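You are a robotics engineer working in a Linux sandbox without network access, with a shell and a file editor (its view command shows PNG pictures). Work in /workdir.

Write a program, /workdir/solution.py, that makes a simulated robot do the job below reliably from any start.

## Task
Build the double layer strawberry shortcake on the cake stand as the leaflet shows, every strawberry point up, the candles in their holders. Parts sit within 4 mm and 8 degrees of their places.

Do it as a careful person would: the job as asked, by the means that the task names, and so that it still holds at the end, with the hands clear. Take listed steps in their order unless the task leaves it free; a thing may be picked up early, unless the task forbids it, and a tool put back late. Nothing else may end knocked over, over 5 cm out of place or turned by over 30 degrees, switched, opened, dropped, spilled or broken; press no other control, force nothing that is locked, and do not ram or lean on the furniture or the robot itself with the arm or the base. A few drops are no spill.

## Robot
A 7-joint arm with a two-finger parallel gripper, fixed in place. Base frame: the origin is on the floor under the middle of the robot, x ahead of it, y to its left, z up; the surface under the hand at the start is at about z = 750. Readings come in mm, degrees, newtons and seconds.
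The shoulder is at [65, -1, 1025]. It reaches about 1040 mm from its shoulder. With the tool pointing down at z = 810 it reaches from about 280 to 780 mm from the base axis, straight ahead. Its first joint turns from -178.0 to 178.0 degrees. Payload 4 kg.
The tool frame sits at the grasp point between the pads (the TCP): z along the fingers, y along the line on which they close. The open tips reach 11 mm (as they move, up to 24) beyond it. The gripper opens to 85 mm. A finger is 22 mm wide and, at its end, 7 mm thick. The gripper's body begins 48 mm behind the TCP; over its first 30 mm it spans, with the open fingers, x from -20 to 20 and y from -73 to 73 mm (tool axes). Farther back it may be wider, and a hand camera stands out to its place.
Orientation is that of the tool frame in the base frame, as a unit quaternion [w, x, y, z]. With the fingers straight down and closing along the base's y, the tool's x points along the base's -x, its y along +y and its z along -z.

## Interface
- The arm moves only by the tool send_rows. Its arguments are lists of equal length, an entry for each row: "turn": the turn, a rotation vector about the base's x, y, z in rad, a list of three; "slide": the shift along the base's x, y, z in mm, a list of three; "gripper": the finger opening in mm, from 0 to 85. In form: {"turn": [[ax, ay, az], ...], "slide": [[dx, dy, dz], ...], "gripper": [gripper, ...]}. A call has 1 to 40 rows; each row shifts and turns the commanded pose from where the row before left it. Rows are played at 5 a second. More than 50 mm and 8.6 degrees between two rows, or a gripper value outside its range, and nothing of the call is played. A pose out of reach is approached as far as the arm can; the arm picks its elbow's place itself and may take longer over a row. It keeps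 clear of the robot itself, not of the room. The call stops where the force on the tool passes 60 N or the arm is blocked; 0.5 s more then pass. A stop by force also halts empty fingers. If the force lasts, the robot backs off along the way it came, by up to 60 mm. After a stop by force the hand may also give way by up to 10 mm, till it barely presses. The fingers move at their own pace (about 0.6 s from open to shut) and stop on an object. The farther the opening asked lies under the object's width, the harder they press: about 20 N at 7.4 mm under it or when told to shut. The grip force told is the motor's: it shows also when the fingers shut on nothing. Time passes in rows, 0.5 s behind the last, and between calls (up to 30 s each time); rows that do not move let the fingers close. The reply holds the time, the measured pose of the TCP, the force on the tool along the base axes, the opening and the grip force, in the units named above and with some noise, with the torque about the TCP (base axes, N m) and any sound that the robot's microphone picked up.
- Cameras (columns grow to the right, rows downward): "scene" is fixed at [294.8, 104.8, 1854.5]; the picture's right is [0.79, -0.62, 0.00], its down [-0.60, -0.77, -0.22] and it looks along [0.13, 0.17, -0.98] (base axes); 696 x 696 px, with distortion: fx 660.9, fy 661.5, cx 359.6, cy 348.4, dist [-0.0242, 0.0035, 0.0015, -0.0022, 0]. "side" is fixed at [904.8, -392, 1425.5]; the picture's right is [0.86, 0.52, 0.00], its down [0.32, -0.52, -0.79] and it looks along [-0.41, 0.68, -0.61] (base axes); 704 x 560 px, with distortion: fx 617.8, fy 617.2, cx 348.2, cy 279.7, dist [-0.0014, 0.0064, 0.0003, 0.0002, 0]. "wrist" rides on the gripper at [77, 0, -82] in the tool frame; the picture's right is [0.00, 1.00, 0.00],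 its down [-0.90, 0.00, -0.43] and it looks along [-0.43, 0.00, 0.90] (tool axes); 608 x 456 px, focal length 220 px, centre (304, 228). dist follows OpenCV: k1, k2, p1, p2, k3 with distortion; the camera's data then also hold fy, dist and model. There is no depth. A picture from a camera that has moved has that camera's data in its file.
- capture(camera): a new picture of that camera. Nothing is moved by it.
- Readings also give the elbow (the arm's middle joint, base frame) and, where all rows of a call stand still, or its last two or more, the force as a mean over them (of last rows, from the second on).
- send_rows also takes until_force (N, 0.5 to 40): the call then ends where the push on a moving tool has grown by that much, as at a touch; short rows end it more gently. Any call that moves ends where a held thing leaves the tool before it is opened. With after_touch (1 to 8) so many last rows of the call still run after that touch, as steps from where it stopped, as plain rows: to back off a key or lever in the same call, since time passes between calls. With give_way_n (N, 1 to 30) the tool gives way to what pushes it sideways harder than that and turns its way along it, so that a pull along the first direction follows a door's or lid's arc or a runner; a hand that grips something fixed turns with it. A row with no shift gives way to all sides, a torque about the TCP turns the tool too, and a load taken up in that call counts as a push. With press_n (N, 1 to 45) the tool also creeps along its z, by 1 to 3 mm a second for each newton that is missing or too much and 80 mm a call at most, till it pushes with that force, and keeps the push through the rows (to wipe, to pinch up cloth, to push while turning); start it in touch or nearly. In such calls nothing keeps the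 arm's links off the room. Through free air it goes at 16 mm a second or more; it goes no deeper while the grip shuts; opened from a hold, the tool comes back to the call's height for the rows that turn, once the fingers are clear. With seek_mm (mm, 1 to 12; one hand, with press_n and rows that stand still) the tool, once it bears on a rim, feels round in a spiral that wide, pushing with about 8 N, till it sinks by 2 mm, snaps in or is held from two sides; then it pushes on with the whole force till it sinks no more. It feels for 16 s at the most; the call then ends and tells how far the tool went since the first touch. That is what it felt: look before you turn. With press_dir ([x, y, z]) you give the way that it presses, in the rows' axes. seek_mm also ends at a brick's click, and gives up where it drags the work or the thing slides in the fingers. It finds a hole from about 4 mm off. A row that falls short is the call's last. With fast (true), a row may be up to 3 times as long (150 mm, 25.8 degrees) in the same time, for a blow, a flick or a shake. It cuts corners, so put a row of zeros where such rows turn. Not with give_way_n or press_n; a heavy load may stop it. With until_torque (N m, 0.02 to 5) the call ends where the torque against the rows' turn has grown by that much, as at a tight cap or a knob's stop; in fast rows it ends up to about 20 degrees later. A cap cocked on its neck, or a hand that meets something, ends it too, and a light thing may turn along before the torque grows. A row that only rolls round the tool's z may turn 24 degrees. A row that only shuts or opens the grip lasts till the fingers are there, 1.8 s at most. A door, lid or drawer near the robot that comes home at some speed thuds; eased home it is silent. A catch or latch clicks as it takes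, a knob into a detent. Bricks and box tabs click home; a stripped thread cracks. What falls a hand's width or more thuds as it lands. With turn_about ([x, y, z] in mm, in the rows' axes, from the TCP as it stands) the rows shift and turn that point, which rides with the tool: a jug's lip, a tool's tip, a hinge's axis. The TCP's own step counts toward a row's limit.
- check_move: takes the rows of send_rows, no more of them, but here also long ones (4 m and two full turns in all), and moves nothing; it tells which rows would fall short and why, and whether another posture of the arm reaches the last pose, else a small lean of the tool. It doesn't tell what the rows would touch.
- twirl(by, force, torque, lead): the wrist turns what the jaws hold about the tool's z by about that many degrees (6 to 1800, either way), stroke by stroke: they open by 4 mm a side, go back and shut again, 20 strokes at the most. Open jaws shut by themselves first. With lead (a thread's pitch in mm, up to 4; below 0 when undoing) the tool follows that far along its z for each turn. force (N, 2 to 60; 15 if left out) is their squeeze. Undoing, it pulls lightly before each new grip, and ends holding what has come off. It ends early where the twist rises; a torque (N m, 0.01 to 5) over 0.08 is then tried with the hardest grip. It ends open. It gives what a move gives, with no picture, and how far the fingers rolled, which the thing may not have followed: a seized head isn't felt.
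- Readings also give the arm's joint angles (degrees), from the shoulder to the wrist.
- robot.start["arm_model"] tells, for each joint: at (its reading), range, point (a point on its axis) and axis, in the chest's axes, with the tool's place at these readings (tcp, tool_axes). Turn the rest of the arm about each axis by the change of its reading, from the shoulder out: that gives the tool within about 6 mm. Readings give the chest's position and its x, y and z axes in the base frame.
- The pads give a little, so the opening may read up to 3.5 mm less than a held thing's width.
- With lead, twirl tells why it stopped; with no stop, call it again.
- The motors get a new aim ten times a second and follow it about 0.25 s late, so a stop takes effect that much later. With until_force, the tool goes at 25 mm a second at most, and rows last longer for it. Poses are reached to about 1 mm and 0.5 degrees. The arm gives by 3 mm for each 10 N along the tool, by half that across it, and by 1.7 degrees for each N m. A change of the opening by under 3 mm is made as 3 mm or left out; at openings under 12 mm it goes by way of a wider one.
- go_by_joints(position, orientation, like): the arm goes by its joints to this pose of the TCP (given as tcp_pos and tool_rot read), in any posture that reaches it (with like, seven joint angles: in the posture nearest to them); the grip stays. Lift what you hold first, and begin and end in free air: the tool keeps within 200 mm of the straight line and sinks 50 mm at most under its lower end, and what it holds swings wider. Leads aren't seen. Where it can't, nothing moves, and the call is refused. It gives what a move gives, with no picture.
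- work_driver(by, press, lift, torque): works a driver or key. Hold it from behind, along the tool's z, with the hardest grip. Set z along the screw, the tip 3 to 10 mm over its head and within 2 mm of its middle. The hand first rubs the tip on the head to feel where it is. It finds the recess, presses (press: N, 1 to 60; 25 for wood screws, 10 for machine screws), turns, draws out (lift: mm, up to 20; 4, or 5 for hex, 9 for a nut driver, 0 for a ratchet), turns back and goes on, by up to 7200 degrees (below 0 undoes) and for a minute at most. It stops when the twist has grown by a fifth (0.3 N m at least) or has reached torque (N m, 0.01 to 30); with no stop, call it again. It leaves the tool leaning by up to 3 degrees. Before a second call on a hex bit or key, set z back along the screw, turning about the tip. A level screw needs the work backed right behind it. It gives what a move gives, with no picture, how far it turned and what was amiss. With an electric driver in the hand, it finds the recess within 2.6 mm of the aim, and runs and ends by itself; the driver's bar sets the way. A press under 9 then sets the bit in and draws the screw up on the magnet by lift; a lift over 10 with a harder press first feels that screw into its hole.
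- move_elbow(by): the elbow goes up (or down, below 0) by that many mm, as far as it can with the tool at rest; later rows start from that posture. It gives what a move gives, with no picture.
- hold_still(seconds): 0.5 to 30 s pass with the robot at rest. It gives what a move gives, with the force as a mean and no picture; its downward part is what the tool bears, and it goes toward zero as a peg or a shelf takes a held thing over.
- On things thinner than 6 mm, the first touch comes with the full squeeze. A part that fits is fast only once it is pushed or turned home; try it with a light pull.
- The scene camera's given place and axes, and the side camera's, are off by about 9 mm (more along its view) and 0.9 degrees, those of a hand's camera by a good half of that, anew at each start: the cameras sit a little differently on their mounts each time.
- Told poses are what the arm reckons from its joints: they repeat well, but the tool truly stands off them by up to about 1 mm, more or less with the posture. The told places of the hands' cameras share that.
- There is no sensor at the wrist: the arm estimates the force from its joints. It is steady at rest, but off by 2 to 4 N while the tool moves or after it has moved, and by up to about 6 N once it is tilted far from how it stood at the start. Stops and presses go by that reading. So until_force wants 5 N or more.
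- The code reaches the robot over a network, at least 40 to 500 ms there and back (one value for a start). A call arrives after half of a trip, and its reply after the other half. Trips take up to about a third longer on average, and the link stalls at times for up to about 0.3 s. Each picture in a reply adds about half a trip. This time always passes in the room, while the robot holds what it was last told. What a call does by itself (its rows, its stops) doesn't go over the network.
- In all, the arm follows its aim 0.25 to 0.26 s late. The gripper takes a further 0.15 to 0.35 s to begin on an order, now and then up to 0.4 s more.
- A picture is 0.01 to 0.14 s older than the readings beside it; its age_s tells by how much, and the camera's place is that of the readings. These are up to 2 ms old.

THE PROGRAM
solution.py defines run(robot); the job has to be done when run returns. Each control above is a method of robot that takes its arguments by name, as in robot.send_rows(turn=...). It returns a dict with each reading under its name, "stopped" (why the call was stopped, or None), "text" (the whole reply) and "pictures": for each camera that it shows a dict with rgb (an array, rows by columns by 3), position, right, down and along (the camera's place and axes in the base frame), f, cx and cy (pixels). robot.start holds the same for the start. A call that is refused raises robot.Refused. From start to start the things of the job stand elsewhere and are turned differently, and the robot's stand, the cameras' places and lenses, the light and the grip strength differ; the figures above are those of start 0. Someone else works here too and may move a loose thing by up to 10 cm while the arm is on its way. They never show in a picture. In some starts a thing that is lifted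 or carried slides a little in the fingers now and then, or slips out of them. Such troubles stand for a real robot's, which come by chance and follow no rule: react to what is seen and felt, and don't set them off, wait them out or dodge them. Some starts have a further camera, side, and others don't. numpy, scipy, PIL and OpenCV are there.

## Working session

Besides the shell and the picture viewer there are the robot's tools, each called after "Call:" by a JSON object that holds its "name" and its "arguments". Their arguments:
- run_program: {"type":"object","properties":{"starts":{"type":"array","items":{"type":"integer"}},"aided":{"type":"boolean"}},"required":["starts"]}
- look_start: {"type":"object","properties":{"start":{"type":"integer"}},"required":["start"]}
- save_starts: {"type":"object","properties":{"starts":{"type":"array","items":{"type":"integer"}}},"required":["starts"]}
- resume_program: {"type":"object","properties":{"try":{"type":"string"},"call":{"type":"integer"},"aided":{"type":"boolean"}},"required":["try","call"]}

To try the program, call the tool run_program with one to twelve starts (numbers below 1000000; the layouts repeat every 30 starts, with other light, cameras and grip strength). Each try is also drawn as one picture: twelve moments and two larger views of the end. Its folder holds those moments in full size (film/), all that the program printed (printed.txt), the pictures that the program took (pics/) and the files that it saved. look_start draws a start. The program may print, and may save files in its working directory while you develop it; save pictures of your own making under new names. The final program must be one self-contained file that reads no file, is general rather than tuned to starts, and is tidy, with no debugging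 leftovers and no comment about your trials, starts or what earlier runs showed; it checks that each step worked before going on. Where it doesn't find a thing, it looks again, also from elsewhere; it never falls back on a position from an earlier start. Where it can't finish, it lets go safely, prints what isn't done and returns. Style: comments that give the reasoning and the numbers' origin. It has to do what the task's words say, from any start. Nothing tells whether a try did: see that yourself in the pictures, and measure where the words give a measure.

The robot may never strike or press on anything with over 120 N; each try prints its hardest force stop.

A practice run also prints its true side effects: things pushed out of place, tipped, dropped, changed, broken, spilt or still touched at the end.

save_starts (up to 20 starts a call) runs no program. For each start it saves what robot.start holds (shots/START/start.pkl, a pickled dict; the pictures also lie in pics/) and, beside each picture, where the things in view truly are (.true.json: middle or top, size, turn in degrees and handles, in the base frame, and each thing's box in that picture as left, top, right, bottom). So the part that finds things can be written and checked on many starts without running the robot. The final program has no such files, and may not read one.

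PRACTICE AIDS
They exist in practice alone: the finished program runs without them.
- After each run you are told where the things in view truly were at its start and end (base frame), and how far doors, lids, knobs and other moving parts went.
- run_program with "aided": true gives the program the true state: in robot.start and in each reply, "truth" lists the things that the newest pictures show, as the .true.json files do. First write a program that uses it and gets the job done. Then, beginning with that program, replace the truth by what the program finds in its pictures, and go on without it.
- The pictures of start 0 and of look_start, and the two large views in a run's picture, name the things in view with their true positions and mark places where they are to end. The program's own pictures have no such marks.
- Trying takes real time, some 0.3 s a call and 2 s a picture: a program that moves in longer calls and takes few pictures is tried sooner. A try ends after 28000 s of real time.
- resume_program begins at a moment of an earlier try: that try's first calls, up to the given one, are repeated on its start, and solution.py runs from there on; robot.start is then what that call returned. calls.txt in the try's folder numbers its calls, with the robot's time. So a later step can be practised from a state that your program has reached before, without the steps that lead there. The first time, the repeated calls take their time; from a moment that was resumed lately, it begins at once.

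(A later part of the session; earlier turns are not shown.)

```bash
cd /workdir && cat src/p6_job.py
```

```text
# ---------------------------------------------------------------------------------------------
# The job
# ---------------------------------------------------------------------------------------------

BERRY_GRIP = 31.     # the TCP above a berry's base: the tips end under its widest part, and just above a ring
CANDLE_GRIP = 56.    # the TCP above a candle's foot
HANG = 48.           # so steeply the top layer hangs when its weight is right under the pinched holder


def rolled(layer, holder, radius, angle):
    """A layer that is tipped up by this holder, about a line `radius` behind the middle of its underside."""
    azimuth = yaw_of(layer) + azimuth_of(holder)
    return turned(layer, spin(flat(azimuth - 90), angle), layer.pos - flat(azimuth, radius) - LAYER_THICKNESS * UP)


def misfit(layer, goal):
    """How far the worst of the berries' places is off because the layer is. It counts toward their 4 mm."""
    return max(apart(placed(layer, place), placed(goal, place)) for place in layer.places)


def plan_nudges(layer, goal):
    """One or two pushes, as (knob, shift of the layer's middle), that bring the layer to the goal.
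    A flat thing that is pushed slowly moves along the force, and turns by lever times shift over
    the square of its friction radius."""
    radius = layer.friction_radius
    wanted = np.append((goal.pos - layer.pos)[:2], radius * np.radians(wrap(yaw_of(goal) - yaw_of(layer))))
    plans = []
    for chosen in itertools.chain(itertools.combinations(layer.knobs, 1), itertools.combinations(layer.knobs, 2)):
        effect = np.hstack([[[1, 0], [0, 1], np.cross(UP, layer.rot @ knob)[:2] / radius] for knob in chosen])
        pushes = np.linalg.lstsq(effect, wanted, rcond=None)[0]
        # What is left over, plus the errors that the pushes bring in: 0.5 mm each and a tenth of their length.
        error = np.linalg.norm(effect @ pushes - wanted) + .5 * len(chosen) + .1 * np.linalg.norm(pushes)
        plans.append((error, [(knob, at(push, 0)) for knob, push in zip(chosen, pushes.reshape(-1, 2))]))
    return min(plans, key=lambda plan: plan[0])[1]


def righting_lean(in_hand):
    """The lean of the tool at which a held thing is upright."""
    return np.degrees(np.arctan2(in_hand.rot[0, 2], -in_hand.rot[2, 2]))


def holding(in_hand, foot, rot):
    """The tool pose with these axes that puts a held thing's foot at `foot`."""
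    return Pose(foot - rot @ in_hand.pos, rot)


class Job(Bench):

    # ----- the layers -----

    def goal_of(self, layer, z):
        """The leaflet shows the cake square to the row in which the kit is laid out. Of the turns
        that look like that, the layer gets the smallest."""
        return standing(at(self.stand.pos, z), yaw_of(layer) + wrap(self.heading - yaw_of(layer), layer.period))

    def nudge(self, layer, knob, push):
        """Pushes a peak or a holder with the inside of one open finger; a pinch would squash the layer out of true."""
        hand = self.hand
        spot, along = placed(layer, knob), push / np.linalg.norm(push)
        astride = Pose(spot + (TIP + layer.knob_height) * UP, pointing(facing(azimuth_of(push) + 90, spot)))
        self.travel(shifted(astride, 30 * UP), layer.knob_width + 12)
        hand.move(astride, 60.)
        turn = np.degrees(np.cross(spot - layer.pos, push)[2] / layer.friction_radius ** 2)
        layer.note(standing(layer.pos + push, yaw_of(layer) + turn))
        # Finger, arm and cream give by 2.4 mm together before the layer starts to slide.
        touch = shifted(astride, ((hand.width - layer.knob_width) / 2 + 2.4) * along)
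        hand.follow(line(astride, touch, 15.) + line(touch, shifted(touch, placed(layer, knob) - spot), 8.))
        hand.move(shifted(hand.pose, -3 * along), 30.)
        hand.rise(25)

    def centre(self, layer, z):
        """Nudges a layer that lies at this height, on the stand or on the cake, into its place."""
        for slack in (1.2, 1.2, 1.4, 1.6, 1.8, 2., 2.4, 2.8, 3.2, 3.6):
            view = self.find_layer(layer, z)
            layer.deform(strain_of(view, layer))   # anew each time, as the sponge slowly recovers
            layer.note(fit([view], layer.shape, layer.pose, (0, 1, 5), (3, 2))[0])
            goal = self.goal_of(layer, z)
            if misfit(layer, goal) < slack:
                # The berries are aimed halfway between their places on the layer and those over the stand.
                layer.aim(between(layer, goal, .5))
                return
            for knob, push in plan_nudges(layer, goal):
                self.nudge(layer, knob, push)
        raise Trouble('a layer could not be centred')

    def draw_bottom(self, z):
        """The layer is too wide for the fingers and too soft to be held out by its edge. So one cream
        peak is pinched and raised just over the stand's rim, and the layer is drawn along by it."""
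        hand, layer, goal = self.hand, self.bottom, self.goal_of(self.bottom, z)
        lead = azimuth_of(goal.pos - layer.pos) - (yaw_of(layer) + yaw_of(goal)) / 2
        peak = min(PEAKS, key=lambda peak: abs(wrap(azimuth_of(peak) - lead)))
        azimuth = facing(yaw_of(layer) + azimuth_of(peak), placed(layer, peak))
        grasp = Pose(peak + (TIP + 2.3) * UP, pointing(azimuth - yaw_of(layer)))   # in the layer's frame
        self.approach(layer, shifted(chain(layer, grasp), 50 * UP), 40.)
        start, end = chain(layer, grasp), chain(goal, grasp)
        layer.touched = True
        hand.move(start, 60.)
        # The peak gives slowly, so the fingers first just touch it. The second opening gives 6 to 9 N, which
        # holds it; at 3 to 6 N a strong gripper hunts, and its jerks bruise the cream (measured from 16 to 35 N).
        for opening in (25.5, 19):
            hand.grip(opening, 8)
        if hand.squeeze > 4:   # grippers differ, from 2 to 6 N for each mm
            self.give = np.clip((hand.width - hand.opening) / hand.squeeze, .17, .5)
        hand.carry()
        raised = max(start.pos[2], end.pos[2]) + 8
        with contextlib.suppress(Dropped):
            hand.move(Pose(at(start.pos, raised), start.rot), 20.)
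            # Drawn faster than about 25 mm/s, the layer takes the loose tin along.
            hand.move(Pose(at(end.pos, raised), end.rot), 22.)
            hand.move(shifted(end, UP), 20.)
        left = chain(hand.pose, inverse(grasp))
        layer.note(standing(at(left.pos, layer.pos[2]), yaw_of(left)))
        hand.release(40)
        hand.rise(45)

    def place_bottom(self):
        layer = self.bottom
        in_dish, on_tin = (self.board + height + LAYER_THICKNESS for height in (DISH_HEIGHT, TIN_HEIGHT))
        for _ in range(4):
            self.draw_bottom(in_dish)
            self.find_stand()
            # Within 25 mm of the middle it has come off the rim.
            self.find_layer(layer, in_dish if apart(layer.pos, self.stand.pos) < 25 else on_tin)
            if apart(layer.pos, self.stand.pos) < 25:
                self.centre(layer, in_dish)
                return
        raise Trouble('the bottom layer could not be drawn onto the stand')

    def pinch_holder(self, holder, firmer):
        """The holders are all that the top layer can be taken by. A pinch of about 6 N carries its 4.7 N
        and does not yet dent it; under that, a holder measures 12.6 mm. Returns the tool's pose in the layer's frame."""
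        hand, layer = self.hand, self.top
        # Leaning by 11 degrees keeps the far layer in reach; the lower corners of the tips just clear it.
        # The pads sit 1 mm inward, the way in which the holder creeps between them.
        rot = pointing(azimuth_of(holder), 11)
        grasp = Pose(holder - flat(azimuth_of(holder)) + 3.7 * UP - TIP * rot[:, 2], rot)
        view = self.approach(layer, shifted(chain(layer, grasp), 25 * UP), 26.)
        layer.note(fit_holders(view, layer))
        layer.touched = True
        hand.move(chain(layer, grasp), 50.)
        hand.settle(chain(layer, grasp))
        for less in (0, .35, .7, 1.05):
            hand.grip(12.6 - 6.2 * self.give - firmer - less, 1)
            hand.wait(.5)   # the first squeeze is twice as hard, till the sponge has given way
            if hand.squeeze > 5.4:
                hand.carry()
                return grasp
            hand.release(26)
            hand.wait(1.5)
        raise Trouble('the top layer could not be gripped')

    def carry_top(self, z, firmer):
        """One holder cannot hold the layer level. So it is rolled up over the edge of its tin till it
        hangs, carried that way, and rolled down again from the two farthest peaks. The holder creeps
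        out of the pads by up to 1 mm a second, of 11 that it has, so all this is one move of 5 s."""
        hand, layer = self.hand, self.top
        holder = max(HOLDERS, key=lambda holder: apart(placed(layer, holder), np.zeros(2)))
        grasp = self.pinch_holder(holder, firmer)
        goal = self.goal_of(layer, z)
        outward = flat(yaw_of(layer) + azimuth_of(holder))
        edge = TIN_RADIUS + (layer.pos - layer.tin) @ outward if layer.pos[2] > layer.tin[2] + 20 else LAYER_RADIUS
        way = []
        for row in range(1, 25):
            # The parts overlap, but it rises only when it nearly hangs. It passes 30 mm over its place.
            across, angle = ease(row, 7, 15), HANG * (ease(row, 0, 6) - ease(row, 16, 24))
            height = layer.pos[2] + 1 + (z + 30 - layer.pos[2]) * ease(row, 4, 10) - 26 * ease(row, 13, 17) - 4.5 * ease(row, 16, 24)
            level = between(layer, goal, across)
            way.append(chain(rolled(Pose(at(level.pos, height), level.rot), holder, edge + (83 - edge) * across, angle), grasp))
        with contextlib.suppress(Dropped):
            hand.follow(way, fast=True)
        left = chain(hand.pose, inverse(grasp))
        layer.note(standing(at(left.pos, z if apart(left.pos, goal.pos) < 150 else layer.pos[2]), yaw_of(left)))
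        hand.release(26)
        hand.wait(1.5)
        hand.move(backed(hand.pose, 30), 60.)

    def place_top(self):
        layer = self.top
        on_cake = self.bottom.pos[2] + PEAK_HEIGHT + LAYER_THICKNESS
        for attempt in range(4):
            self.carry_top(on_cake, .2 * attempt)
            if layer.pos[2] == on_cake:
                self.fixed['berry'] = []   # the lower ones are out of view now
                self.centre(layer, on_cake)
                return
            # It slipped out early, and lies on its tin again or on the board.
            self.find_layer(layer, layer.tin[2] + LAYER_THICKNESS, self.board + LAYER_THICKNESS)
        raise Trouble('the top layer could not be carried onto the cake')

    # ----- taking up berries and candles -----

    def clearest(self, poses, opening, approach):
        """The first of the tool poses at which the hand is clear of everything, there and `approach` mm
        back along the fingers; else the nearest to that. None if even that is far from clear."""
        poses = [pose for pose in poses if in_reach(pose) and in_reach(backed(pose, approach))]
        rooms = []
        for pose in poses:
            rooms.append(self.headroom([pose, backed(pose, approach)], hand_points(opening), 1.5).min())
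            if rooms[-1] > .5:
                return pose
        return poses[np.argmax(rooms)] if rooms and max(rooms) > -3 else None

    def shows_held(self, in_hand):
        """A berry is gripped too lightly for the force to tell whether it is still there."""
        expected = chain(self.hand.pose, in_hand)
        seen, share = fit([self.look()], BERRY, expected, (0, 1, 2), (10, 5, 2))
        return share > .45 and np.linalg.norm(seen.pos - expected.pos) < 9

    def take_berry(self, berry, grasp):
        """Returns the berry's pose in the tool frame. The fingers stop about 0.6 mm short of their order,
        so its very width gives about 1 N, ten times its weight. Told 1 mm less at once, they now and
        then jerk and dent it; so the order falls in small steps, each from a wider opening."""
        hand = self.hand
        width = np.ptp(placed(berry, BERRY[0].cloud) @ grasp.rot[:, 1])
        # One that does not stand on the board has little room round it. It may also lean, and is then wider than it seems.
        awkward = berry.pos[2] > self.board + 2
        if not hand.move(grasp, 90., **{'until_force': 6} if awkward else {}):
            hand.move(backed(grasp, 60))
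            raise Dropped('a finger met something beside the berry')
        hand.settle(grasp)
        wider = (-1., -.4) if awkward else ()
        for less in (*wider, .1, .3, .5, .8, 1.1, 1.5, 1.9, 2.3, 2.8):
            hand.grip(width - less, 1)
            if hand.mean_squeeze(2) > .55:
                in_hand = chain(inverse(hand.pose), berry)
                hand.carry(placed(in_hand, BERRY[0].cloud), lambda: self.shows_held(in_hand))
                return in_hand
            hand.grip(width + 6, 1)
        hand.move(backed(grasp, 60))
        raise Dropped('there was no berry between the fingers')

    def take_candle(self, candle, grasp):
        """Returns the candle's pose in the tool frame. Wax takes the full grip."""
        hand = self.hand
        hand.move(grasp, 70.)
        hand.settle(grasp)
        hand.grip(0, 5)
        if not hand.holds():
            hand.release(26)
            hand.move(backed(grasp, 60))
            raise Dropped('there was no candle between the fingers')
        in_hand = chain(inverse(hand.pose), candle)
        hand.carry(placed(in_hand, CANDLE[0].cloud))
        return in_hand

    def put_on_tin(self, shape, in_hand):
        """Sets the held thing down on the free tin: upright if it is a berry and leaning the hand can
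        right it, else lying so that it can be taken the right way round. The tin's height leaves
        room for a hand that leans by 80 degrees, and a berry rights itself from 20."""
        hand, tin = self.hand, self.bottom.tin
        lean = righting_lean(in_hand)
        if shape is BERRY and -45 < lean < 150:   # a hand that leans backward is only in reach if it is turned aside
            rot = pointing(azimuth_of(tin) + 110 * (lean < 0), np.clip(lean, -25, 80))
        else:
            rot = pointing(azimuth_of(tin) + 90)
        pose = Pose(tin + 150 * UP - rot @ hand.load.mean(axis=0), rot)
        pose = shifted(pose, (1 - self.headroom([pose], np.vstack([hand_points(hand.width), hand.load]), 0.)[0]) * UP)
        self.travel(shifted(pose, 25 * UP))
        hand.move(pose, 30.)
        hand.release(hand.width + 12)
        hand.move(backed(pose, 45), 60.)
        self.look_down(tin)

    # ----- the berries -----

    def berry_grasp(self, berry, azimuth, leans):
        """The fingers take the berry 14 mm above its base, by the azimuth nearest to the given one that has room."""
        rots = [pointing(azimuth + turn + back, lean) for turn in sorted(range(-90, 90, 15), key=abs) for back in (0, 180) for lean in leans]
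        return self.clearest([Pose(placed(berry, 14 * UP) - (BERRY_GRIP - 14) * rot[:, 2], rot) for rot in rots], 40., 25.)

    def recover_berry(self):
        """Finds a berry that fell or was moved and makes it the next to be taken, standing it up if need be."""
        for _ in range(6):
            berry = self.find_stray(BERRIES)
            if berry is None:
                return
            if tilt_of(berry) < 12:
                foot = placed(berry, 13 * UP) - 13 * UP
                if self.berry_grasp(standing(foot), azimuth_of(foot), (0,)) is not None:
                    self.loose['berry'].insert(0, foot)
                    return
            # With the camera on the side of the point, leaning the hand outward turns the point up.
            grasp = self.berry_grasp(berry, azimuth_of(berry.rot[:, 2]), (-20, 0, 25) if tilt_of(berry) > 60 else (0, 25, -20))
            if grasp is None:
                raise Trouble('a fallen berry lies where the fingers have no room')
            try:
                self.travel(backed(grasp, 50), 40.)
                self.hand.move(backed(grasp, 30))
                in_hand = self.take_berry(berry, grasp)
                self.hand.move(backed(grasp, 25), 60.)
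                self.put_on_tin(BERRY, in_hand)
            except Trouble:
                if self.hand.confirm:   # only empty fingers can try again
                    raise
                self.look_down(berry.pos, 150.)

    def pick_berry(self, twist):
        """Takes the next standing berry. Returns its pose in the tool frame."""
        loose = self.loose['berry']
        if not loose:
            self.recover_berry()
        if not loose:
            raise Trouble('no loose berry was found')
        berry = standing(loose.pop(0))
        grasp = self.berry_grasp(berry, azimuth_of(berry.pos) + twist, (0,))
        if grasp is None:
            raise Dropped('the berry cannot be taken from above')
        self.travel(shifted(grasp, 60 * UP), 40.)
        seen, share = fit([self.look()], BERRY, berry, (0, 1))
        if share < .55 or apart(seen.pos, berry.pos) > 4:
            raise Dropped('the berry is no longer where it was')
        in_hand = self.take_berry(seen, shifted(grasp, seen.pos - berry.pos))
        self.hand.rise(25)
        return in_hand

    def place_berry(self, layer, place):
        """Returns where the berry then stands."""
        hand = self.hand
        goal = placed(layer, place)
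        # Between peaks and next to holders, the fingers have room on the line through the cake's middle.
        rot = pointing(facing(azimuth_of(goal - layer.pos) + 90, goal))
        in_hand = self.pick_berry(twist_of(Pose(goal, rot)))
        view = self.approach(layer, holding(in_hand, goal + 40 * UP, rot))
        goal, expected = placed(layer, place), chain(hand.pose, in_hand)
        berry, share = fit([view], BERRY, expected, (0, 1), (10, 5, 2))
        if apart(berry.pos, expected.pos) > 1.3:   # it slid, and its size in the picture has to tell how far down
            berry, share = fit([view], BERRY, berry, (0, 1, 2), (4, 2, 2))
        if share < .45 or np.linalg.norm(berry.pos - expected.pos) > 12:
            hand.forget()
            raise Dropped('the berry is not in the fingers')
        down = shifted(hand.pose, goal - berry.pos)
        hand.move(shifted(down, 9 * UP), 50.)
        hand.settle(shifted(down, 9 * UP))
        hand.move(shifted(down, .5 * UP), 30.)
        hand.release(37)
        hand.rise(45)
        berry, share = fit([self.look()], BERRY, standing(goal), (0, 1))
        if share < .55:
            raise Dropped('the berry does not stand in its place')
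        return berry.pos

    def fill(self, layer, place):
        """A berry that stands too far off is taken up and set down again. It has 1.8 mm of play in a
        ring; with the layer's own error that keeps it well within 4 mm. The slack grows with each try."""
        slack = 1.8
        for _ in range(10):
            try:
                foot = self.place_berry(layer, place)
            except Dropped:
                self.recover_berry()
                continue
            if apart(foot, placed(layer, place)) < slack:
                self.fixed['berry'].append(foot)
                return
            self.loose['berry'].insert(0, foot)
            slack = min(slack + .4, 3.)
        raise Trouble('a berry could not be placed')

    def check_berries(self, layer):
        """Looks at all places at once. Returns those that hold no standing berry."""
        view = self.approach(layer, camera_at(layer.pos + 230 * UP, azimuth_of(layer.pos), 8.), 85.)
        self.fixed['berry'], empty = [], []
        for place in layer.places:
            berry, share = fit([view], BERRY, standing(placed(layer, place)), (0, 1), (4, 2))
            if share > .55 and apart(berry.pos, placed(layer, place)) < 3:
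                self.fixed['berry'].append(berry.pos)
            else:
                empty.append(place)
        return empty

    def lay_berries(self, layer, empty):
        for _ in range(4):
            for place in empty:
                self.fill(layer, place)
            empty = self.check_berries(layer)
            if not empty:
                return
            for _ in empty:
                self.recover_berry()
        raise Trouble('not all berries stayed in their places')

    # ----- the candles -----

    def pick_lying_candle(self, candle):
        """Takes it across, as deep as there is room, with the camera on the side of the wick where the
        last joint allows. Returns its pose in the tool frame."""
        azimuth = azimuth_of(candle.rot[:, 2])
        rots = [pointing(azimuth + back, lean) for back in (0, 180) for lean in (0, -20, 20)]
        grasp = self.clearest([Pose(placed(candle, station * UP) - (TIP - depth) * rot[:, 2], rot) for rot in rots
                               for station in (52, 58, 46, 40) for depth in (8, 5, 3)], 18., 25.)
        if grasp is None:
            raise Trouble('a fallen candle lies where the fingers have no room')
        self.travel(backed(grasp, 50), 18.)
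        self.hand.move(backed(grasp, 30))
        in_hand = self.take_candle(candle, grasp)
        self.hand.move(backed(grasp, 25), 60.)
        return in_hand

    def pick_candle(self, lost):
        """Takes the next candle; one that was lost goes first. Returns its pose in the tool frame."""
        loose = self.loose['candle']
        for _ in range(4 * (lost or not loose)):
            candle = self.find_stray(CANDLES)
            if candle is None:
                break
            if min(tilt_of(candle), 180 - tilt_of(candle)) < 15:   # it is back in a socket, or in a holder
                middle = placed(candle, 34 * UP)
                on_cake = apart(middle, self.top.pos) < LAYER_RADIUS
                loose.insert(0, at(middle, self.top.pos[2] + HOLDER_HEIGHT - SOCKET_DEPTH if on_cake else self.board + CANDLE_FOOT))
                break
            in_hand = self.pick_lying_candle(candle)
            if -25 < righting_lean(in_hand) < 115:
                return in_hand
            self.put_on_tin(CANDLE, in_hand)
        if not loose:
            raise Trouble('no loose candle was found')
        candle = standing(loose.pop(0))
        # Turned as it will be over the cake, the hand errs alike at both ends of the way.
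        # Other turns and leans are for a candle that stands close to the cake.
        rots = [pointing(azimuth_of(self.top.pos) + turn, lean) for lean in (0, 20, 35) for turn in sorted(range(-120, 121, 30), key=abs)]
        grasp = self.clearest([Pose(candle.pos + CANDLE_GRIP * UP, rot) for rot in rots], 22., 25.)
        if grasp is None:
            raise Trouble('a candle stands where the fingers have no room')
        self.travel(shifted(grasp, 55 * UP), 22.)
        seen, share = fit([self.look()], CANDLE_TOP, candle, (0, 1), (10, 4, 2))
        if share < .55:
            raise Dropped('the candle is no longer where it was')
        in_hand = self.take_candle(seen, shifted(grasp, seen.pos - candle.pos))
        self.hand.rise(30, 50.)
        return in_hand

    def feel_candle(self, in_hand):
        """A picture cannot tell a candle that slid down from one that swung. Touching the tin with its
        foot gives the height, and then the picture gives the rest. Returns its pose in the tool frame."""
        hand, tin = self.hand, self.bottom.tin
        rot = pointing(azimuth_of(tin), righting_lean(in_hand))
        self.travel(holding(in_hand, tin + 15 * UP, rot))
        if hand.move(holding(in_hand, tin - 12 * UP, rot), 8., until_force=6):
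            raise Trouble('the held candle did not touch the tin')
        candle = chain(hand.pose, in_hand)
        in_hand = chain(inverse(hand.pose), Pose(at(candle.pos, tin[2]), candle.rot))
        hand.rise(20)
        view = self.look()
        candle, _ = fit([view], CANDLE_END, chain(hand.pose, in_hand), (0, 1), (14, 6, 2))
        candle, _ = fit([view], CANDLE, candle, (0, 1, 3, 4), (14, 6, 2))
        return chain(inverse(hand.pose), candle)

    def insert_candle(self, in_hand, holder):
        hand = self.hand
        seat = holder + (HOLDER_HEIGHT - SOCKET_DEPTH) * UP
        for slack in (1.8, 2.3, 2.8, 3.5):   # the candle's tapered foot finds the hole from about 2 mm off
            rots = [pointing(azimuth_of(self.top.pos) + turn, righting_lean(in_hand)) for turn in (0, 25, -25, 50, -50)]
            home = self.clearest([holding(in_hand, placed(self.top, seat), rot) for rot in rots], 18., 0.)
            if home is None:
                raise Trouble('there is no room for the hand at a holder')
            view = self.approach(self.top, shifted(home, 28 * UP))
            expected = chain(hand.pose, in_hand)
            candle, share = fit([view], CANDLE_END, expected, (0, 1), (12, 5, 2))
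            # Seen against the holder, the foot seems 1 mm nearer to the camera than it is (measured).
            seen = candle.pos - flat(azimuth_of(view.camera.pos - candle.pos))
            if share > .45 and apart(seen, expected.pos) < slack:
                # Candle and holders are measured in one picture, so that the arm's and the camera's errors cancel.
                foot = placed(fit_holders(view, self.top), seat)
                home = shifted(hand.pose, foot - seen)
                hand.move(shifted(home, (SOCKET_DEPTH + 3) * UP), 50.)
                hand.settle(shifted(home, (SOCKET_DEPTH + 3) * UP))
                hand.move(home, 12., until_force=7)
                if hand.pose.pos[2] < home.pos[2] + 2:
                    hand.release(18)
                    hand.move(backed(hand.pose, 55), 80.)
                    return foot
                hand.rise(20)
            in_hand = self.feel_candle(in_hand)
        raise Trouble('a candle would not go into its holder')

    def seated(self, view, foot):
        candle, share = fit([view], CANDLE_TOP, standing(foot), (0, 1), (4, 2))
        return share > .5 and apart(candle.pos, foot) < 2.5

    def place_candle(self, holder):
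        for attempt in range(6):
            try:
                foot = self.insert_candle(self.pick_candle(lost=attempt > 0), holder)
            except Dropped:
                continue
            if self.seated(self.look(), foot):
                self.fixed['candle'].append(foot)
                return
        raise Trouble('a candle could not be placed')

    def place_candles(self):
        # The farthest holder first: then the hand and its camera have the others to themselves.
        for holder in sorted(self.top.knobs, key=lambda holder: -apart(placed(self.top, holder), np.zeros(2))):
            self.place_candle(holder)

    def check_cake(self):
        """Whatever the last steps may have knocked is put right."""
        self.lay_berries(self.top, [])
        view = self.look_down(self.top.pos + 70 * self.behind, 230., 0.)
        if not all(self.seated(view, foot) for foot in self.fixed['candle']):
            raise Trouble('a candle does not stand in its holder')

    # ----- all of it -----

    def let_go(self):
        """Sets down what is still held where it is, and takes the hand away."""
        hand = self.hand
        hand.forget()
        if hand.holds():
            hand.move(Pose(at(hand.pose.pos, self.board + TIP), hand.pose.rot), 15., until_force=5)
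            hand.release(min(hand.width + 12, 85))
        self.withdraw()


def run(robot):
    job = Job(robot)
    steps = [('finding the parts', job.survey),
             ('the bottom layer', job.place_bottom),
             ('the eight lower berries', lambda: job.lay_berries(job.bottom, job.bottom.places)),
             ('the top layer', job.place_top),
             ('the six upper berries', lambda: job.lay_berries(job.top, job.top.places)),
             ('the candles', job.place_candles),
             ('the last check', job.check_cake)]
    for k, (_, step) in enumerate(steps):
        try:
            step()
        except (Trouble, robot.Refused) as trouble:
            print(f'Stopped, as {trouble}. Not done:', ', '.join(name for name, _ in steps[k:]))
            break
    else:
        print('The cake is built.')
    try:
        job.let_go()
    except (Trouble, robot.Refused) as trouble:
        print(f'The hand could not be taken away, as {trouble}.')
```

```bash
cd /workdir && cat src/p3_vision.py src/p5_bench.py
```

```text
class View:
    """A picture and its camera. `mount` corrects the told camera pose, in the camera's axes."""

    def __init__(self, picture, mount=np.zeros(6)):
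        axes = np.column_stack([picture['right'], picture['down'], picture['along']])
        self.told = Pose(np.array(picture['position'], float), Rotation.from_matrix(axes).as_matrix())
        self.camera = varied(self.told, mount)
        self.focal = np.array([picture['f'], picture.get('fy', picture['f'])])
        # The told centre counts from the corner of the first pixel, arrays from its middle.
        self.centre = np.array([picture['cx'], picture['cy']]) - .5
        self.rgb = cv2.GaussianBlur(picture['rgb'].astype(np.float32), (0, 0), .7)
        # Ratios of colours are differences of logarithms; the offset calms the grain in the dark.
        self.log = np.log(self.rgb + 10)

    def project(self, points, camera=None):
        camera = self.camera if camera is None else camera
        local = (points - camera.pos) @ camera.rot
        return local[..., :2] / np.maximum(local[..., 2:], 1.) * self.focal + self.centre

    def ray(self, pixel):
        return self.camera.rot @ np.append((pixel - self.centre) / self.focal, 1.)

    def on_level(self, pixel, z):
        ray = self.ray(pixel)
        return self.camera.pos + ray * (z - self.camera.pos[2]) / ray[2]

    def shows(self, pixels, margin=2):
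        size = np.array(self.rgb.shape[1::-1])
        return np.all((pixels >= margin) & (pixels < size - 1 - margin), axis=-1)


def sample(image, pixels):
    """The image's values at an array (rows, columns, 2) of pixels."""
    return cv2.remap(image, pixels.astype(np.float32), None, cv2.INTER_LINEAR, borderMode=cv2.BORDER_REPLICATE)


def outline(view, part, pose):
    """Evenly spread points on a part's outline, in the body's frame, and their outward normals in the picture."""
    pixels = view.project(placed(pose, part.cloud))
    corner = cv2.convexHull(pixels.astype(np.float32), returnPoints=False).ravel()
    corner = np.append(corner, corner[0])
    sides = np.diff(pixels[corner], axis=0)
    length = np.linalg.norm(sides, axis=1) + 1e-9
    ends = np.cumsum(length)
    along = np.linspace(0, ends[-1], int(np.clip(ends[-1] / 2.5, 20, 160)), endpoint=False)
    k = np.searchsorted(ends, along)
    rest = ((ends[k] - along) / length[k])[:, None]
    points = part.cloud[corner[k]] * rest + part.cloud[corner[k + 1]] * (1 - rest)
    return points, sides[k, ::-1] * [1, -1] / length[k, None]


Edges = namedtuple('Edges', 'view points normals pixels weights')


def find_edges(view, shape, pose, reach):
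    """For each point of the outline, the strongest step of colour within `reach` pixels across it."""
    offsets = np.arange(-reach - 1, reach + 1.01, .5)
    middles = offsets[1:-1]
    found = []
    for part in shape:
        points, normals = outline(view, part, pose)
        pixels = view.project(placed(pose, points))
        profile = sample(view.rgb, pixels[:, None] + normals[:, None] * offsets[:, None])
        step = profile[:, :-2] - profile[:, 2:]
        step = np.linalg.norm(step, axis=2) if part.contrast is None else np.maximum(step @ part.contrast, 1e-6)
        best = middles[np.argmax(step * np.exp(-.5 * (middles / reach) ** 2), axis=1)]
        step = step * (abs(middles - best[:, None]) <= 1.5)
        height = step.max(axis=1)
        crest = np.maximum(step - .5 * height[:, None], 0) + 1e-9
        # Faint steps count less; 3 grey levels a pixel is about the cameras' grain.
        weights = np.minimum(height / max(np.median(height), 3.), 1.) * view.shows(pixels)
        found.append((points, normals, pixels + normals * (crest @ middles / crest.sum(axis=1))[:, None], weights))
    return Edges(view, *map(np.concatenate, zip(*found)))


def edge_gaps(edges, pose, camera=None):
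    """How many pixels each found edge lies inside the body's outline."""
    return ((edges.view.project(placed(pose, edges.points), camera) - edges.pixels) * edges.normals).sum(axis=1)


def fit(views, shape, pose, free, reaches=(6, 3, 2)):
    """Moves a shape's outline onto the edges in the pictures. `free` lists the entries of `varied`
    that may change. Returns the pose and the share of the outline that then lies on an edge."""
    basis = np.eye(6)[list(free)]
    for reach in reaches:
        found = [find_edges(view, shape, pose, reach) for view in views]
        weights = np.concatenate([edges.weights for edges in found])

        def gaps(x):
            return np.concatenate([edge_gaps(edges, varied(pose, x @ basis)) for edges in found])

        # The faint pull toward no change keeps a freedom that the pictures do not show at rest.
        x = least_squares(lambda x: np.append(weights * gaps(x), .02 * x), np.zeros(len(basis)),
                          loss='cauchy', f_scale=reach / 4, max_nfev=15).x
        share = np.mean(weights * (abs(gaps(x)) < 1))
        pose = varied(pose, x @ basis)
    return pose, share


def blobs(mask, least):
    """The pixels of each patch of the mask that has at least so many."""
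    labels, _ = ndimage.label(ndimage.binary_fill_holes(mask))
    found = []
    for k, box in enumerate(ndimage.find_objects(labels)):
        rows, columns = np.nonzero(labels[box] == k + 1)
        if len(rows) >= least:
            found.append(np.column_stack([columns + box[1].start, rows + box[0].start]))
    return found


def find_discs(view, mix, z, radius, around, span, hidden=.25):
    """Level discs whose `mix` of log colours is higher than that of their surroundings, the clearest
    first, as (contrast, centre). The contrast must hold all the way round but for the `hidden`
    share, which the corners of the leaflet and the links of the arm do not manage."""
    cell = 4
    steps = np.arange(-span - radius, span + radius, cell)
    grid = np.dstack([*np.meshgrid(steps + around[0], steps + around[1]), np.full((len(steps),) * 2, z)])
    pixels = view.project(grid)
    plan = ndimage.gaussian_filter(sample(view.log @ np.float32(mix), pixels), 1.)

    def beside(angle, distance):
        return np.roll(plan, -np.round(flat(angle, distance / cell)[1::-1]).astype(int), axis=(0, 1))

    falls = [beside(a, radius - 12) - beside(a, radius + 12) for a in range(0, 360, 15)]
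    score = np.quantile(falls, hidden, axis=0) + .1 * np.mean(falls, axis=0)
    score *= view.shows(pixels) & (np.linalg.norm(grid[..., :2] - around[:2], axis=2) < span)
    peaks = (score == ndimage.maximum_filter(score, int(2 * radius / cell))) & (score > .1)
    return sorted(zip(score[peaks], grid[peaks]), key=lambda disc: -disc[0])


def fit_layer(view, layer, z, span=21):
    """Fits a layer that lies level at this height, within `span` of where it was and turned any way.
    Returns its pose, and by how many standard deviations that beats the other poses tried."""
    slopes = np.dstack([cv2.Sobel(view.log, -1, *order) for order in ((1, 0), (0, 1))])
    edginess = ndimage.gaussian_filter(np.sqrt(np.linalg.norm(slopes, axis=2)), 1.)
    edginess -= ndimage.gaussian_filter(edginess, 5.)
    if isinstance(layer, BottomLayer):   # its berries would pass for peaks
        edginess[ndimage.binary_dilation(red_mask(view), iterations=4)] = 0
    steps = np.arange(-span, span + 1, 3.)
    shifts = np.array([[x, y, 0] for x in steps for y in steps])
    poses = [standing(at(layer.pos, z), yaw_of(layer) + turn) for turn in np.arange(-layer.period / 2, layer.period / 2, 2.5)]
    outlines = [placed(pose, np.concatenate([outline(view, part, pose)[0] for part in layer.shape])) for pose in poses]
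    scores = np.array([sample(edginess, view.project(points + shifts[:, None])).mean(axis=1) for points in outlines])
    turn, shift = np.unravel_index(scores.argmax(), scores.shape)
    pose, _ = fit([view], layer.shape, shifted(poses[turn], shifts[shift]), (0, 1, 5), (4, 3, 2, 2))
    return pose, (scores.max() - scores.mean()) / scores.std()


def fit_holders(view, top):
    """The top layer's pose by its holders alone, for work on them from close by."""
    return fit([view], top.shape[:len(HOLDER_PARTS)], top.pose, (0, 1), (4, 2))[0]


def strain_of(view, layer):
    """A pinch can leave the whole sponge a few percent narrower, which takes its marks out of their
    circle. Returns that as a matrix. Up to 0.7 % is what a layer that was never touched seems to have."""
    spots = np.array([spot[:2] for spot, _ in layer.marks])
    seen = np.array([placed(chain(inverse(layer), fit([view], parts, layer.pose, (0, 1))[0]), spot)[:2] for spot, parts in layer.marks])
    _, (wide, narrow), axes = np.linalg.svd(np.linalg.lstsq(spots, seen, rcond=None)[0])
    across = at(axes[1], 0)
    return np.eye(3) - max(1 - narrow / wide - .007, 0) * np.outer(across, across)


def pinkness(view):
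    """log(R B / G G): about 0 for wood, cream and steel, 0.5 to 0.9 for the candles, over 1 for the
    berries and under -0.6 for the holders. The median takes out the camera's colour cast."""
    pink = view.log @ np.float32([1, -2, 1])
    return pink - np.median(pink)


def red_mask(view):
    """Berries are the only things both pinker than a candle and twice as red as blue."""
    red = (pinkness(view) > .6) & (view.log[..., 0] - view.log[..., 2] > .75)
    return ndimage.binary_opening(ndimage.binary_fill_holes(red), iterations=2)


def pink_mask(view):
    pink = (pinkness(view) > .35) & (view.log[..., 0] - view.log[..., 2] < .9) & (view.rgb[..., 0] > 60)
    return pink & ~ndimage.binary_dilation(red_mask(view), iterations=4)


def covered(view, shape, spots):
    """The pixels of things that stand at these spots, with a margin of three."""
    mask = np.zeros(view.rgb.shape[:2], np.uint8)
    for spot in spots:
        pixels = view.project(spot + shape[0].cloud)
        if view.shows(pixels).any():
            cv2.fillConvexPoly(mask, cv2.convexHull(np.clip(pixels, -2000, 2000).round().astype(np.int32)), 1)
    return ndimage.binary_dilation(mask, iterations=3)


def crossing(views, patches):
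    """The point that is nearest to the rays through the middles of the patches."""
    rays = [view.ray(patch.mean(axis=0)) for view, patch in zip(views, patches)]
    across = [np.eye(3) - np.outer(ray, ray) / (ray @ ray) for ray in rays]
    return np.linalg.solve(sum(across), sum(a @ view.camera.pos for a, view in zip(across, views)))


def fit_stray_berry(views, patches):
    """Tries the berry standing, lying in eight directions and upside down, and keeps the best fit.
    Its outline is nearly round from any side, so a close call goes to standing, as most do."""
    middle = crossing(views, patches)
    axes = [UP, -UP] + [flat(azimuth) for azimuth in range(0, 360, 45)]
    return max((fit(views, BERRY, pointed(middle - 13 * axis, axis), range(5), (5, 3, 2, 2)) for axis in axes),
               key=lambda fitted: fitted[1] + .07 * (tilt_of(fitted[0]) < 12))


def fit_stray_candle(views, patches):
    """The candle lies in the plane through each camera and the long axis of its patch. Its ends are
    shaped alike, so the wick has to tell which is the top."""
    planes = []
    for view, patch in zip(views, patches):
        middle = patch.mean(axis=0)
        _, spread, axes = np.linalg.svd(patch - middle, full_matrices=False)
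        planes.append(np.cross(view.ray(middle), view.ray(middle + axes[0] * (spread[0] - spread[1]))))
    axis = np.linalg.svd(planes)[2][-1]
    middle = crossing(views, patches)
    # Where an end is hidden, the middle of the patch is not that of the candle.
    pose, share = max((fit(views, CANDLE, pointed(middle - half * axis, axis), range(5)) for half in (34, 24, 44)),
                      key=lambda fitted: fitted[1])

    def wick(candle):   # how much the line 2 to 6 mm beyond the top differs from both its sides
        total = 0.
        for view in views:
            pixels = view.project(placed(candle, np.outer(np.linspace(70.5, 74.5, 9), UP)))
            along = pixels[-1] - pixels[0]
            across = 2.5 * along[::-1] * [1, -1] / (np.linalg.norm(along) + 1e-9)
            left, line, right = sample(view.log, np.array([pixels - across, pixels, pixels + across])).mean(axis=2)
            total += np.sqrt(np.maximum((line - left) * (line - right), 0)).mean()
        return total

    return max(pose, pointed(placed(pose, 68.5 * UP), -pose.rot[:, 2]), key=wick), share


# `area` is the least that counts as such a thing in a picture, in square mm: a third of a berry,
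# and a fifth of a candle. `radius` is the height of its middle when it lies.
Kind = namedtuple('Kind', 'name shape mask area radius fit')
BERRIES = Kind('berry', BERRY, red_mask, 210., 13., fit_stray_berry)
CANDLES = Kind('candle', CANDLE, pink_mask, 100., 4., fit_stray_candle)


def find_rims(view, board, around, span=150, hidden=.25):
    """Roughly where the picture shows the stand, by its blue rim: a list of one place or none."""
    discs = find_discs(view, (-1, 0, 1), board + RIM_HEIGHT, STAND_RADIUS, around, span, hidden)
    # The rim's contrast with the board is about 0.6.
    return [at(centre, board) for contrast, centre in discs[:1] if contrast > .3]


def calibrate(views, stand):
    """Finds how the hand camera sits on its mount, from berries that stand on the board and were seen
    from many sides, and from the stand's wide rim, which tells distances best. Returns that and the
    berries' places, or None."""
    board = stand.pos[2]
    shapes, spots, sightings = [], [], []
    for view in views:
        targets = [(BERRY, at(view.on_level(patch.mean(axis=0), board + 13), board), (4, 2), .7)
                   for patch in blobs(red_mask(view), 50) if view.shows(patch, 4).all()]
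        targets += [(STAND, spot, (10, 4, 2), .8) for spot in find_rims(view, board, stand.pos)]
        for shape, spot, reaches, least in targets:
            pose, share = fit([view], shape, standing(spot), (0, 1, 2), reaches)
            if share > least and abs(pose.pos[2] - board) < 40:
                # The berries stand 7 cm apart, and the uncorrected camera errs by less than 3 cm.
                if all(apart(spot, other) > 30 for other in spots):
                    shapes.append(shape)
                    spots.append(spot)
                k = np.argmin([apart(spot, other) for other in spots])
                sightings.append((k, find_edges(view, shape, pose, 2)))
    if len(sightings) < 2 * len(spots) or len(spots) < 6:
        return None

    def gaps(x):
        return np.concatenate([edges.weights * edge_gaps(edges, standing(at(x[6 + 2 * k:], board)),
                                                         varied(edges.view.told, x[:6])) for k, edges in sightings])

    x = np.append(np.zeros(6), np.array(spots)[:, :2])
    for loss in ('soft_l1', 'cauchy'):   # the second one lets go of a thing that was moved meanwhile
        x = least_squares(gaps, x, loss=loss, f_scale=.5, x_scale='jac', max_nfev=40).x
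    if np.median(abs(gaps(x))) > .5:
        return None
    return x[:6], [at(spot, board) for shape, spot in zip(shapes, x[6:].reshape(-1, 2)) if shape is BERRY]
< truncated lines 281-325 >
...that are nearly straight
            posts += [(self.stand.pos + (LEAFLET + .57 * height + 3000) * self.behind + (height + 30) * UP, 3000.)
                      for height in range(0, 270, 30)]
        return posts

    def headroom(self, poses, points, margin, blankets=()):
        """For each tool pose, how far the points are above all that lies under them or within `margin` beside them."""
        tops, radii = map(np.array, zip(*self.posts(), *blankets))
        rooms = []
        for pose in poses:
            world = placed(pose, points)
            under = np.linalg.norm(world[:, None, :2] - tops[:, :2], axis=2) < radii + margin
            rooms.append(np.min(world[:, 2] - np.where(under, tops[:, 2], self.board).max(axis=1)))
        return np.array(rooms)

    def withdraw(self):
        """Takes the empty hand up over everything, the leaflet included, and into its usual posture."""
        hand = self.hand
        with contextlib.suppress(Trouble):
            hand.move(Pose(at(hand.pose.pos, max(hand.pose.pos[2], self.board + 330)), hand.pose.rot))
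        if hand.flipped() and hand.pose.pos[2] > self.board + 250:
            hand.swing(reachable(Pose(hand.pose.pos, pointing(azimuth_of(hand.pose.pos)))))

    def travel(self, pose, opening=None):
        """Goes to the pose, or to as far above it as is clear by 12 mm, with the fingers at this opening.
        The way stays low, so that a thing that slips out does not fall far."""
        hand = self.hand
        if hand.flipped() and not hand.confirm:
            self.withdraw()
        opening = hand.opening if opening is None else opening
        way = [hand.pose] + hand.way_to(pose)
        blankets = [(self.stand.pos + self.headway * UP, 2000.), (self.bottom.pos + PEAK_HEIGHT * UP, LAYER_RADIUS),
                    (self.top.pos + HOLDER_HEIGHT * UP, LAYER_RADIUS)]
        points = np.vstack([hand_points(opening), hand_points(hand.opening), hand.load])
        for _ in range(2):   # once more, as a row that is raised may have to come nearer, over something else
            spots = np.array([row.pos for row in way])
            clear = spots[:, 2] - self.headroom(way, points, 15., blankets) + 12
            # It climbs at 45 degrees and is up 25 mm early, since the arm cuts corners.
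            gone = np.append(0, np.cumsum(np.linalg.norm(np.diff(spots[:, :2], axis=0), axis=1)))
            heights = np.max(clear - np.maximum(abs(gone[:, None] - gone) - 25, 0), axis=1)
            way = [reachable(Pose(at(row.pos, max(row.pos[2], height)), row.rot)) for row, height in zip(way, heights)]
        if way[0].pos[2] > hand.pose.pos[2] + 3:
            way[:1] = line(hand.pose, way[0], 120.)
        hand.opening = opening
        hand.follow(way)

    # ----- looking -----

    def look(self):
        return View(self.robot.capture(camera='wrist')['pictures']['wrist'], self.mount)

    def look_down(self, point, height=205., lean=10.):
        """From 205 mm up a layer fills the part of the picture that the open fingers leave free."""
        self.travel(camera_at(point + height * UP, azimuth_of(point), lean), None if self.hand.confirm else 85.)
        return self.look()

    def lookouts(self):
        """Views from high above that together cover the board and all sides of the cake."""
        for along, behind in ((0, -110), (-250, -70), (250, -70), (-170, 100), (170, 100), (0, -220)):
            yield self.look_down(self.stand.pos + flat(self.heading, along) + behind * self.behind, 350., 14.)

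    def stand_guesses(self):
        """Rough places of the stand: by the fixed cameras, and where the arm hides it, by the hand's."""
        for picture in self.robot.start['pictures'].values():
            yield from find_rims(View(picture), self.board, np.zeros(3), 900)
        for turn in (0, 45, -45, 90, -90):
            azimuth = azimuth_of(self.robot.start['tcp_pos']) + turn
            self.hand.swing(camera_at(flat(azimuth, 560) + (TABLE + 450) * UP, azimuth, 15))
            yield from find_rims(self.look(), self.board, np.zeros(3), 900)

    def overview(self):
        """Finds the stand and the two layers, roughly, from high above. Returns the picture."""
        for guess in self.stand_guesses():
            # From a little nearer than the stand, the berries in front of it are clear of the fingers.
            azimuth = azimuth_of(guess)
            self.hand.swing(camera_at(at(guess - flat(azimuth, 70), TABLE + 440), azimuth, 15))
            self.hand.wait(.5)
            view = self.look()
            for stand in find_rims(view, self.board, guess):
                discs = find_discs(view, (0, 0, 1), self.board + TIN_HEIGHT + LAYER_THICKNESS, LAYER_RADIUS, guess, 450)
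                layers = [centre for _, centre in discs if apart(centre, stand) > 200][:2]
                if len(layers) == 2:
                    # Only the top layer has yellow holders near its middle.
                    around = np.array([[7 * UP + flat(a, r) for a in range(0, 360, 5)] for r in range(15, 45, 3)])
                    layers.sort(key=lambda centre: sample(pinkness(view), view.project(centre + around)).min())
                    self.stand = standing(stand)
                    self.top.note(standing(layers[0]))
                    self.bottom.note(standing(layers[1]))
                    return view
        raise Trouble('the stand and the two layers were not found')

    def feel_height(self):
        """Pictures tell heights only to 2 mm, too little for a pinch that ends 2 mm above the sponge.
        So the shut fingers touch the empty dish. Returns a picture of the stand."""
        hand = self.hand
        for _ in range(3):
            dish = Pose(self.stand.pos + (DISH_HEIGHT + TIP) * UP, pointing(azimuth_of(self.stand.pos)))
            self.travel(shifted(dish, 120 * UP), 0.)
            hand.move(shifted(dish, 25 * UP))
            touched = not hand.move(shifted(dish, -30 * UP), 8., until_force=6)
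            board = hand.pose.pos[2] - TIP - DISH_HEIGHT
            hand.rise(110)
            # Had the stand been moved meanwhile, the touch may have been on its rim.
            view = self.look_down(self.stand.pos, 330.)
            for stand in find_rims(view, self.board, self.stand.pos):
                self.stand = standing(stand)
                if touched and apart(stand, dish.pos) < 70:
                    self.board, self.stand = board, standing(at(stand, board))
                    return view
        raise Trouble('the dish of the stand was not felt')

    def calibrate_camera(self, views):
        """The told camera pose is off by several mm, more than a ring or a holder forgives. The
        berries beside each layer serve as targets; pictures of them are added to the given ones."""
        overview = views[0]
        spots = [overview.on_level(patch.mean(axis=0), self.board + 13) for patch in blobs(red_mask(overview), 50)]
        # Those printed on the leaflet seem to lie far behind the stand.
        spots = [spot for spot in spots
                 if apart(spot, self.stand.pos) < 500 and apart(spot, np.zeros(2)) < apart(self.stand.pos, np.zeros(2)) + 100]
        if not spots:
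            raise Trouble('no berries were found')
        for layer, poses in ((self.bottom, ((0, 28), (-80, -12), (80, 20))), (self.top, ((80, -12), (0, 0), (-80, 20)))) * 2:
            group = np.mean(sorted(spots, key=lambda spot: apart(spot, layer.pos))[:7], axis=0)
            for twist, lean in poses:
                azimuth = azimuth_of(group) + twist
                self.travel(camera_at(group - 235 * pointing(azimuth, lean - 14)[:, 2], azimuth, lean), 85.)
                views.append(self.look())
            found = layer is self.top and calibrate(views, self.stand)
            if found:
                self.mount, self.loose['berry'] = found
                for view in views:
                    view.camera = varied(view.told, self.mount)
                return
        raise Trouble('the hand camera could not be calibrated')

    def find_stand(self):
        for height in (270., 270., 360.):
            view = self.look_down(at(self.stand.pos, self.board), height)
            for stand in find_rims(view, self.board, self.stand.pos, hidden=.45):   # a layer may lie across the rim
                moved = apart(stand, self.stand.pos)
                self.stand, share = fit([view], STAND, standing(stand), (0, 1), (10, 4, 2))
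                if share > .4 and moved < 30:
                    return
        raise Trouble('the stand was not found')

    def find_layer(self, layer, *levels):
        """Notes the pose of a layer that lies level at one of these heights, and returns the picture.
        Where it is not just where it was, looks round for it."""
        # The best of thousands of wrong poses leads by 3 to 7, a bare layer by 10 to 25. In between, it looks again.
        for height, span, sure in ((205., 21, 9), (205., 39, 9), (300., 39, 9), (205., 39, 8), (205., 21, 6.7)):
            # At the edge of its reach the arm has to lean outward.
            view = self.look_down(at(layer.pos, levels[0]), height, 18. if apart(layer.pos, np.zeros(2)) > 720 else 10.)
            pose, lead = max((fit_layer(view, layer, z, span) for z in levels), key=lambda fitted: fitted[1])
            if lead > 6.7:
                layer.note(pose)
                if lead > sure:
                    return view
            else:
                for _, centre in find_discs(view, (0, 0, 1), levels[0], LAYER_RADIUS, layer.pos, 130)[:1]:
                    layer.note(Pose(centre, layer.rot))
        raise Trouble('a sponge layer was not found lying level')

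    def approach(self, layer, pose, opening=None):
        """Brings the tool to a pose just over a layer, and returns a picture from there. If that does
        not show the layer where it was, it is looked up anew, and the hand follows it."""
        self.travel(pose, opening)
        view, before = self.look(), layer.pos
        if apart(fit_layer(view, layer, before[2])[0].pos, before) < 4:
            return view
        self.find_layer(layer, before[2])
        by = layer.pos - before
        if apart(before, self.stand.pos) < 25:   # it went with the stand, and so did all else on it
            self.stand = shifted(self.stand, by)
            self.fixed = {name: [foot + by for foot in feet] for name, feet in self.fixed.items()}
            if layer is self.top:
                self.bottom.note(shifted(self.bottom, by))
        self.travel(shifted(pose, by), opening)
        return self.look()

    def survey(self):
        views = [self.overview(), self.feel_height()]
        self.calibrate_camera(views)
        on_tin = self.board + TIN_HEIGHT + LAYER_THICKNESS
        self.find_layer(self.top, on_tin)
        self.find_stand()
        self.find_layer(self.bottom, on_tin)
        self.heading = azimuth_of(self.top.pos - self.bottom.pos)
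        self.behind = flat(facing(self.heading + 90, self.stand.pos))
        self.find_candles(views)
        if len(self.loose['candle']) < len(HOLDERS):
            self.find_candles(self.lookouts())
        if len(self.loose['candle']) >= len(HOLDERS):
            self.headway = 30.   # now only a berry can turn up where none was
        # The berries beside the bottom layer go first: that frees the way to its tin.
        self.loose['berry'].sort(key=lambda spot: -apart(spot, self.top.pos))

    # ----- things that are not where they should be -----

    def unknown(self, view, kind):
        """The patches of this kind's colour that no known thing accounts for."""
        known = covered(view, kind.shape, self.loose[kind.name] + self.fixed[kind.name])
        return blobs(kind.mask(view) & ~known, 25)

    def on_bench(self, spot):
        return apart(spot, self.stand.pos) < 550 and (spot - self.stand.pos) @ self.behind < LEAFLET

    def find_candles(self, views):
        """Notes the candles that stand in their sockets."""
        foot = self.board + CANDLE_FOOT
        for view in views:
            for patch in self.unknown(view, CANDLES):
                # The middle of what shows of such a candle is 41 mm above its foot.
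                candle, share = fit([view], CANDLE_TOP, standing(at(view.on_level(patch.mean(axis=0), foot + 41), foot)), (0, 1), (4, 2))
                if share > .7 and self.on_bench(candle.pos) and all(apart(candle.pos, other) > 20 for other in self.loose['candle']):
                    self.loose['candle'].append(candle.pos)
            if len(self.loose['candle']) >= len(HOLDERS):
                return

    def sightings(self, view, kind):
        """Where the unknown things of this kind lie that the picture shows."""
        spots = []
        for patch in self.unknown(view, kind):
            pixel = patch.mean(axis=0)
            hits = [view.on_level(pixel, top[2] + kind.radius) for top, _ in self.floors()]
            hits = [hit for hit, (top, radius) in zip(hits, self.floors()) if apart(hit, top) < radius]
            spot = max(hits + [view.on_level(pixel, self.board + kind.radius)], key=lambda hit: hit[2])
            x, y, depth = (spot - view.camera.pos) @ view.camera.rot
            area = len(patch) * (depth / view.focal[0]) ** 2 * depth / np.linalg.norm([x, y, depth])
            if area > kind.area and self.on_bench(spot) and sum(apart(spot, other) < 25 for other in self.dismissed) < 2:
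                spots.append(spot)
        return spots

    def inspect(self, kind, spot):
        """The pose of a thing that may lie any way, from views on three sides of it, or None."""
        for turn in (0, 60):
            azimuth = azimuth_of(spot) + turn
            views, patches = [], []
            for ahead, aside in ((-25, 110), (65, 0), (-25, -110)):
                self.travel(camera_at(spot + flat(azimuth, ahead) + flat(azimuth + 90, aside) + 160 * UP, azimuth, 5), 60.)
                view = self.look()
                misses = [(apart(view.on_level(patch.mean(axis=0), spot[2]), spot), patch) for patch in self.unknown(view, kind)]
                near = [patch for miss, patch in misses if miss < 60]
                if near:
                    views.append(view)
                    patches.append(max(near, key=len))
            if len(views) > 1:
                pose, share = kind.fit(views, patches)
                if share > .5:
                    return pose
        self.dismissed.append(spot)
        return None

    def find_stray(self, kind):
        """Looks for a thing that fell or was moved: from here first, then from all round. Returns its pose, or None."""
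        for view in itertools.chain([self.look()], self.lookouts()):
            for spot in self.sightings(view, kind):
                pose = self.inspect(kind, spot)
                if pose is not None:
                    return pose
        return None
```

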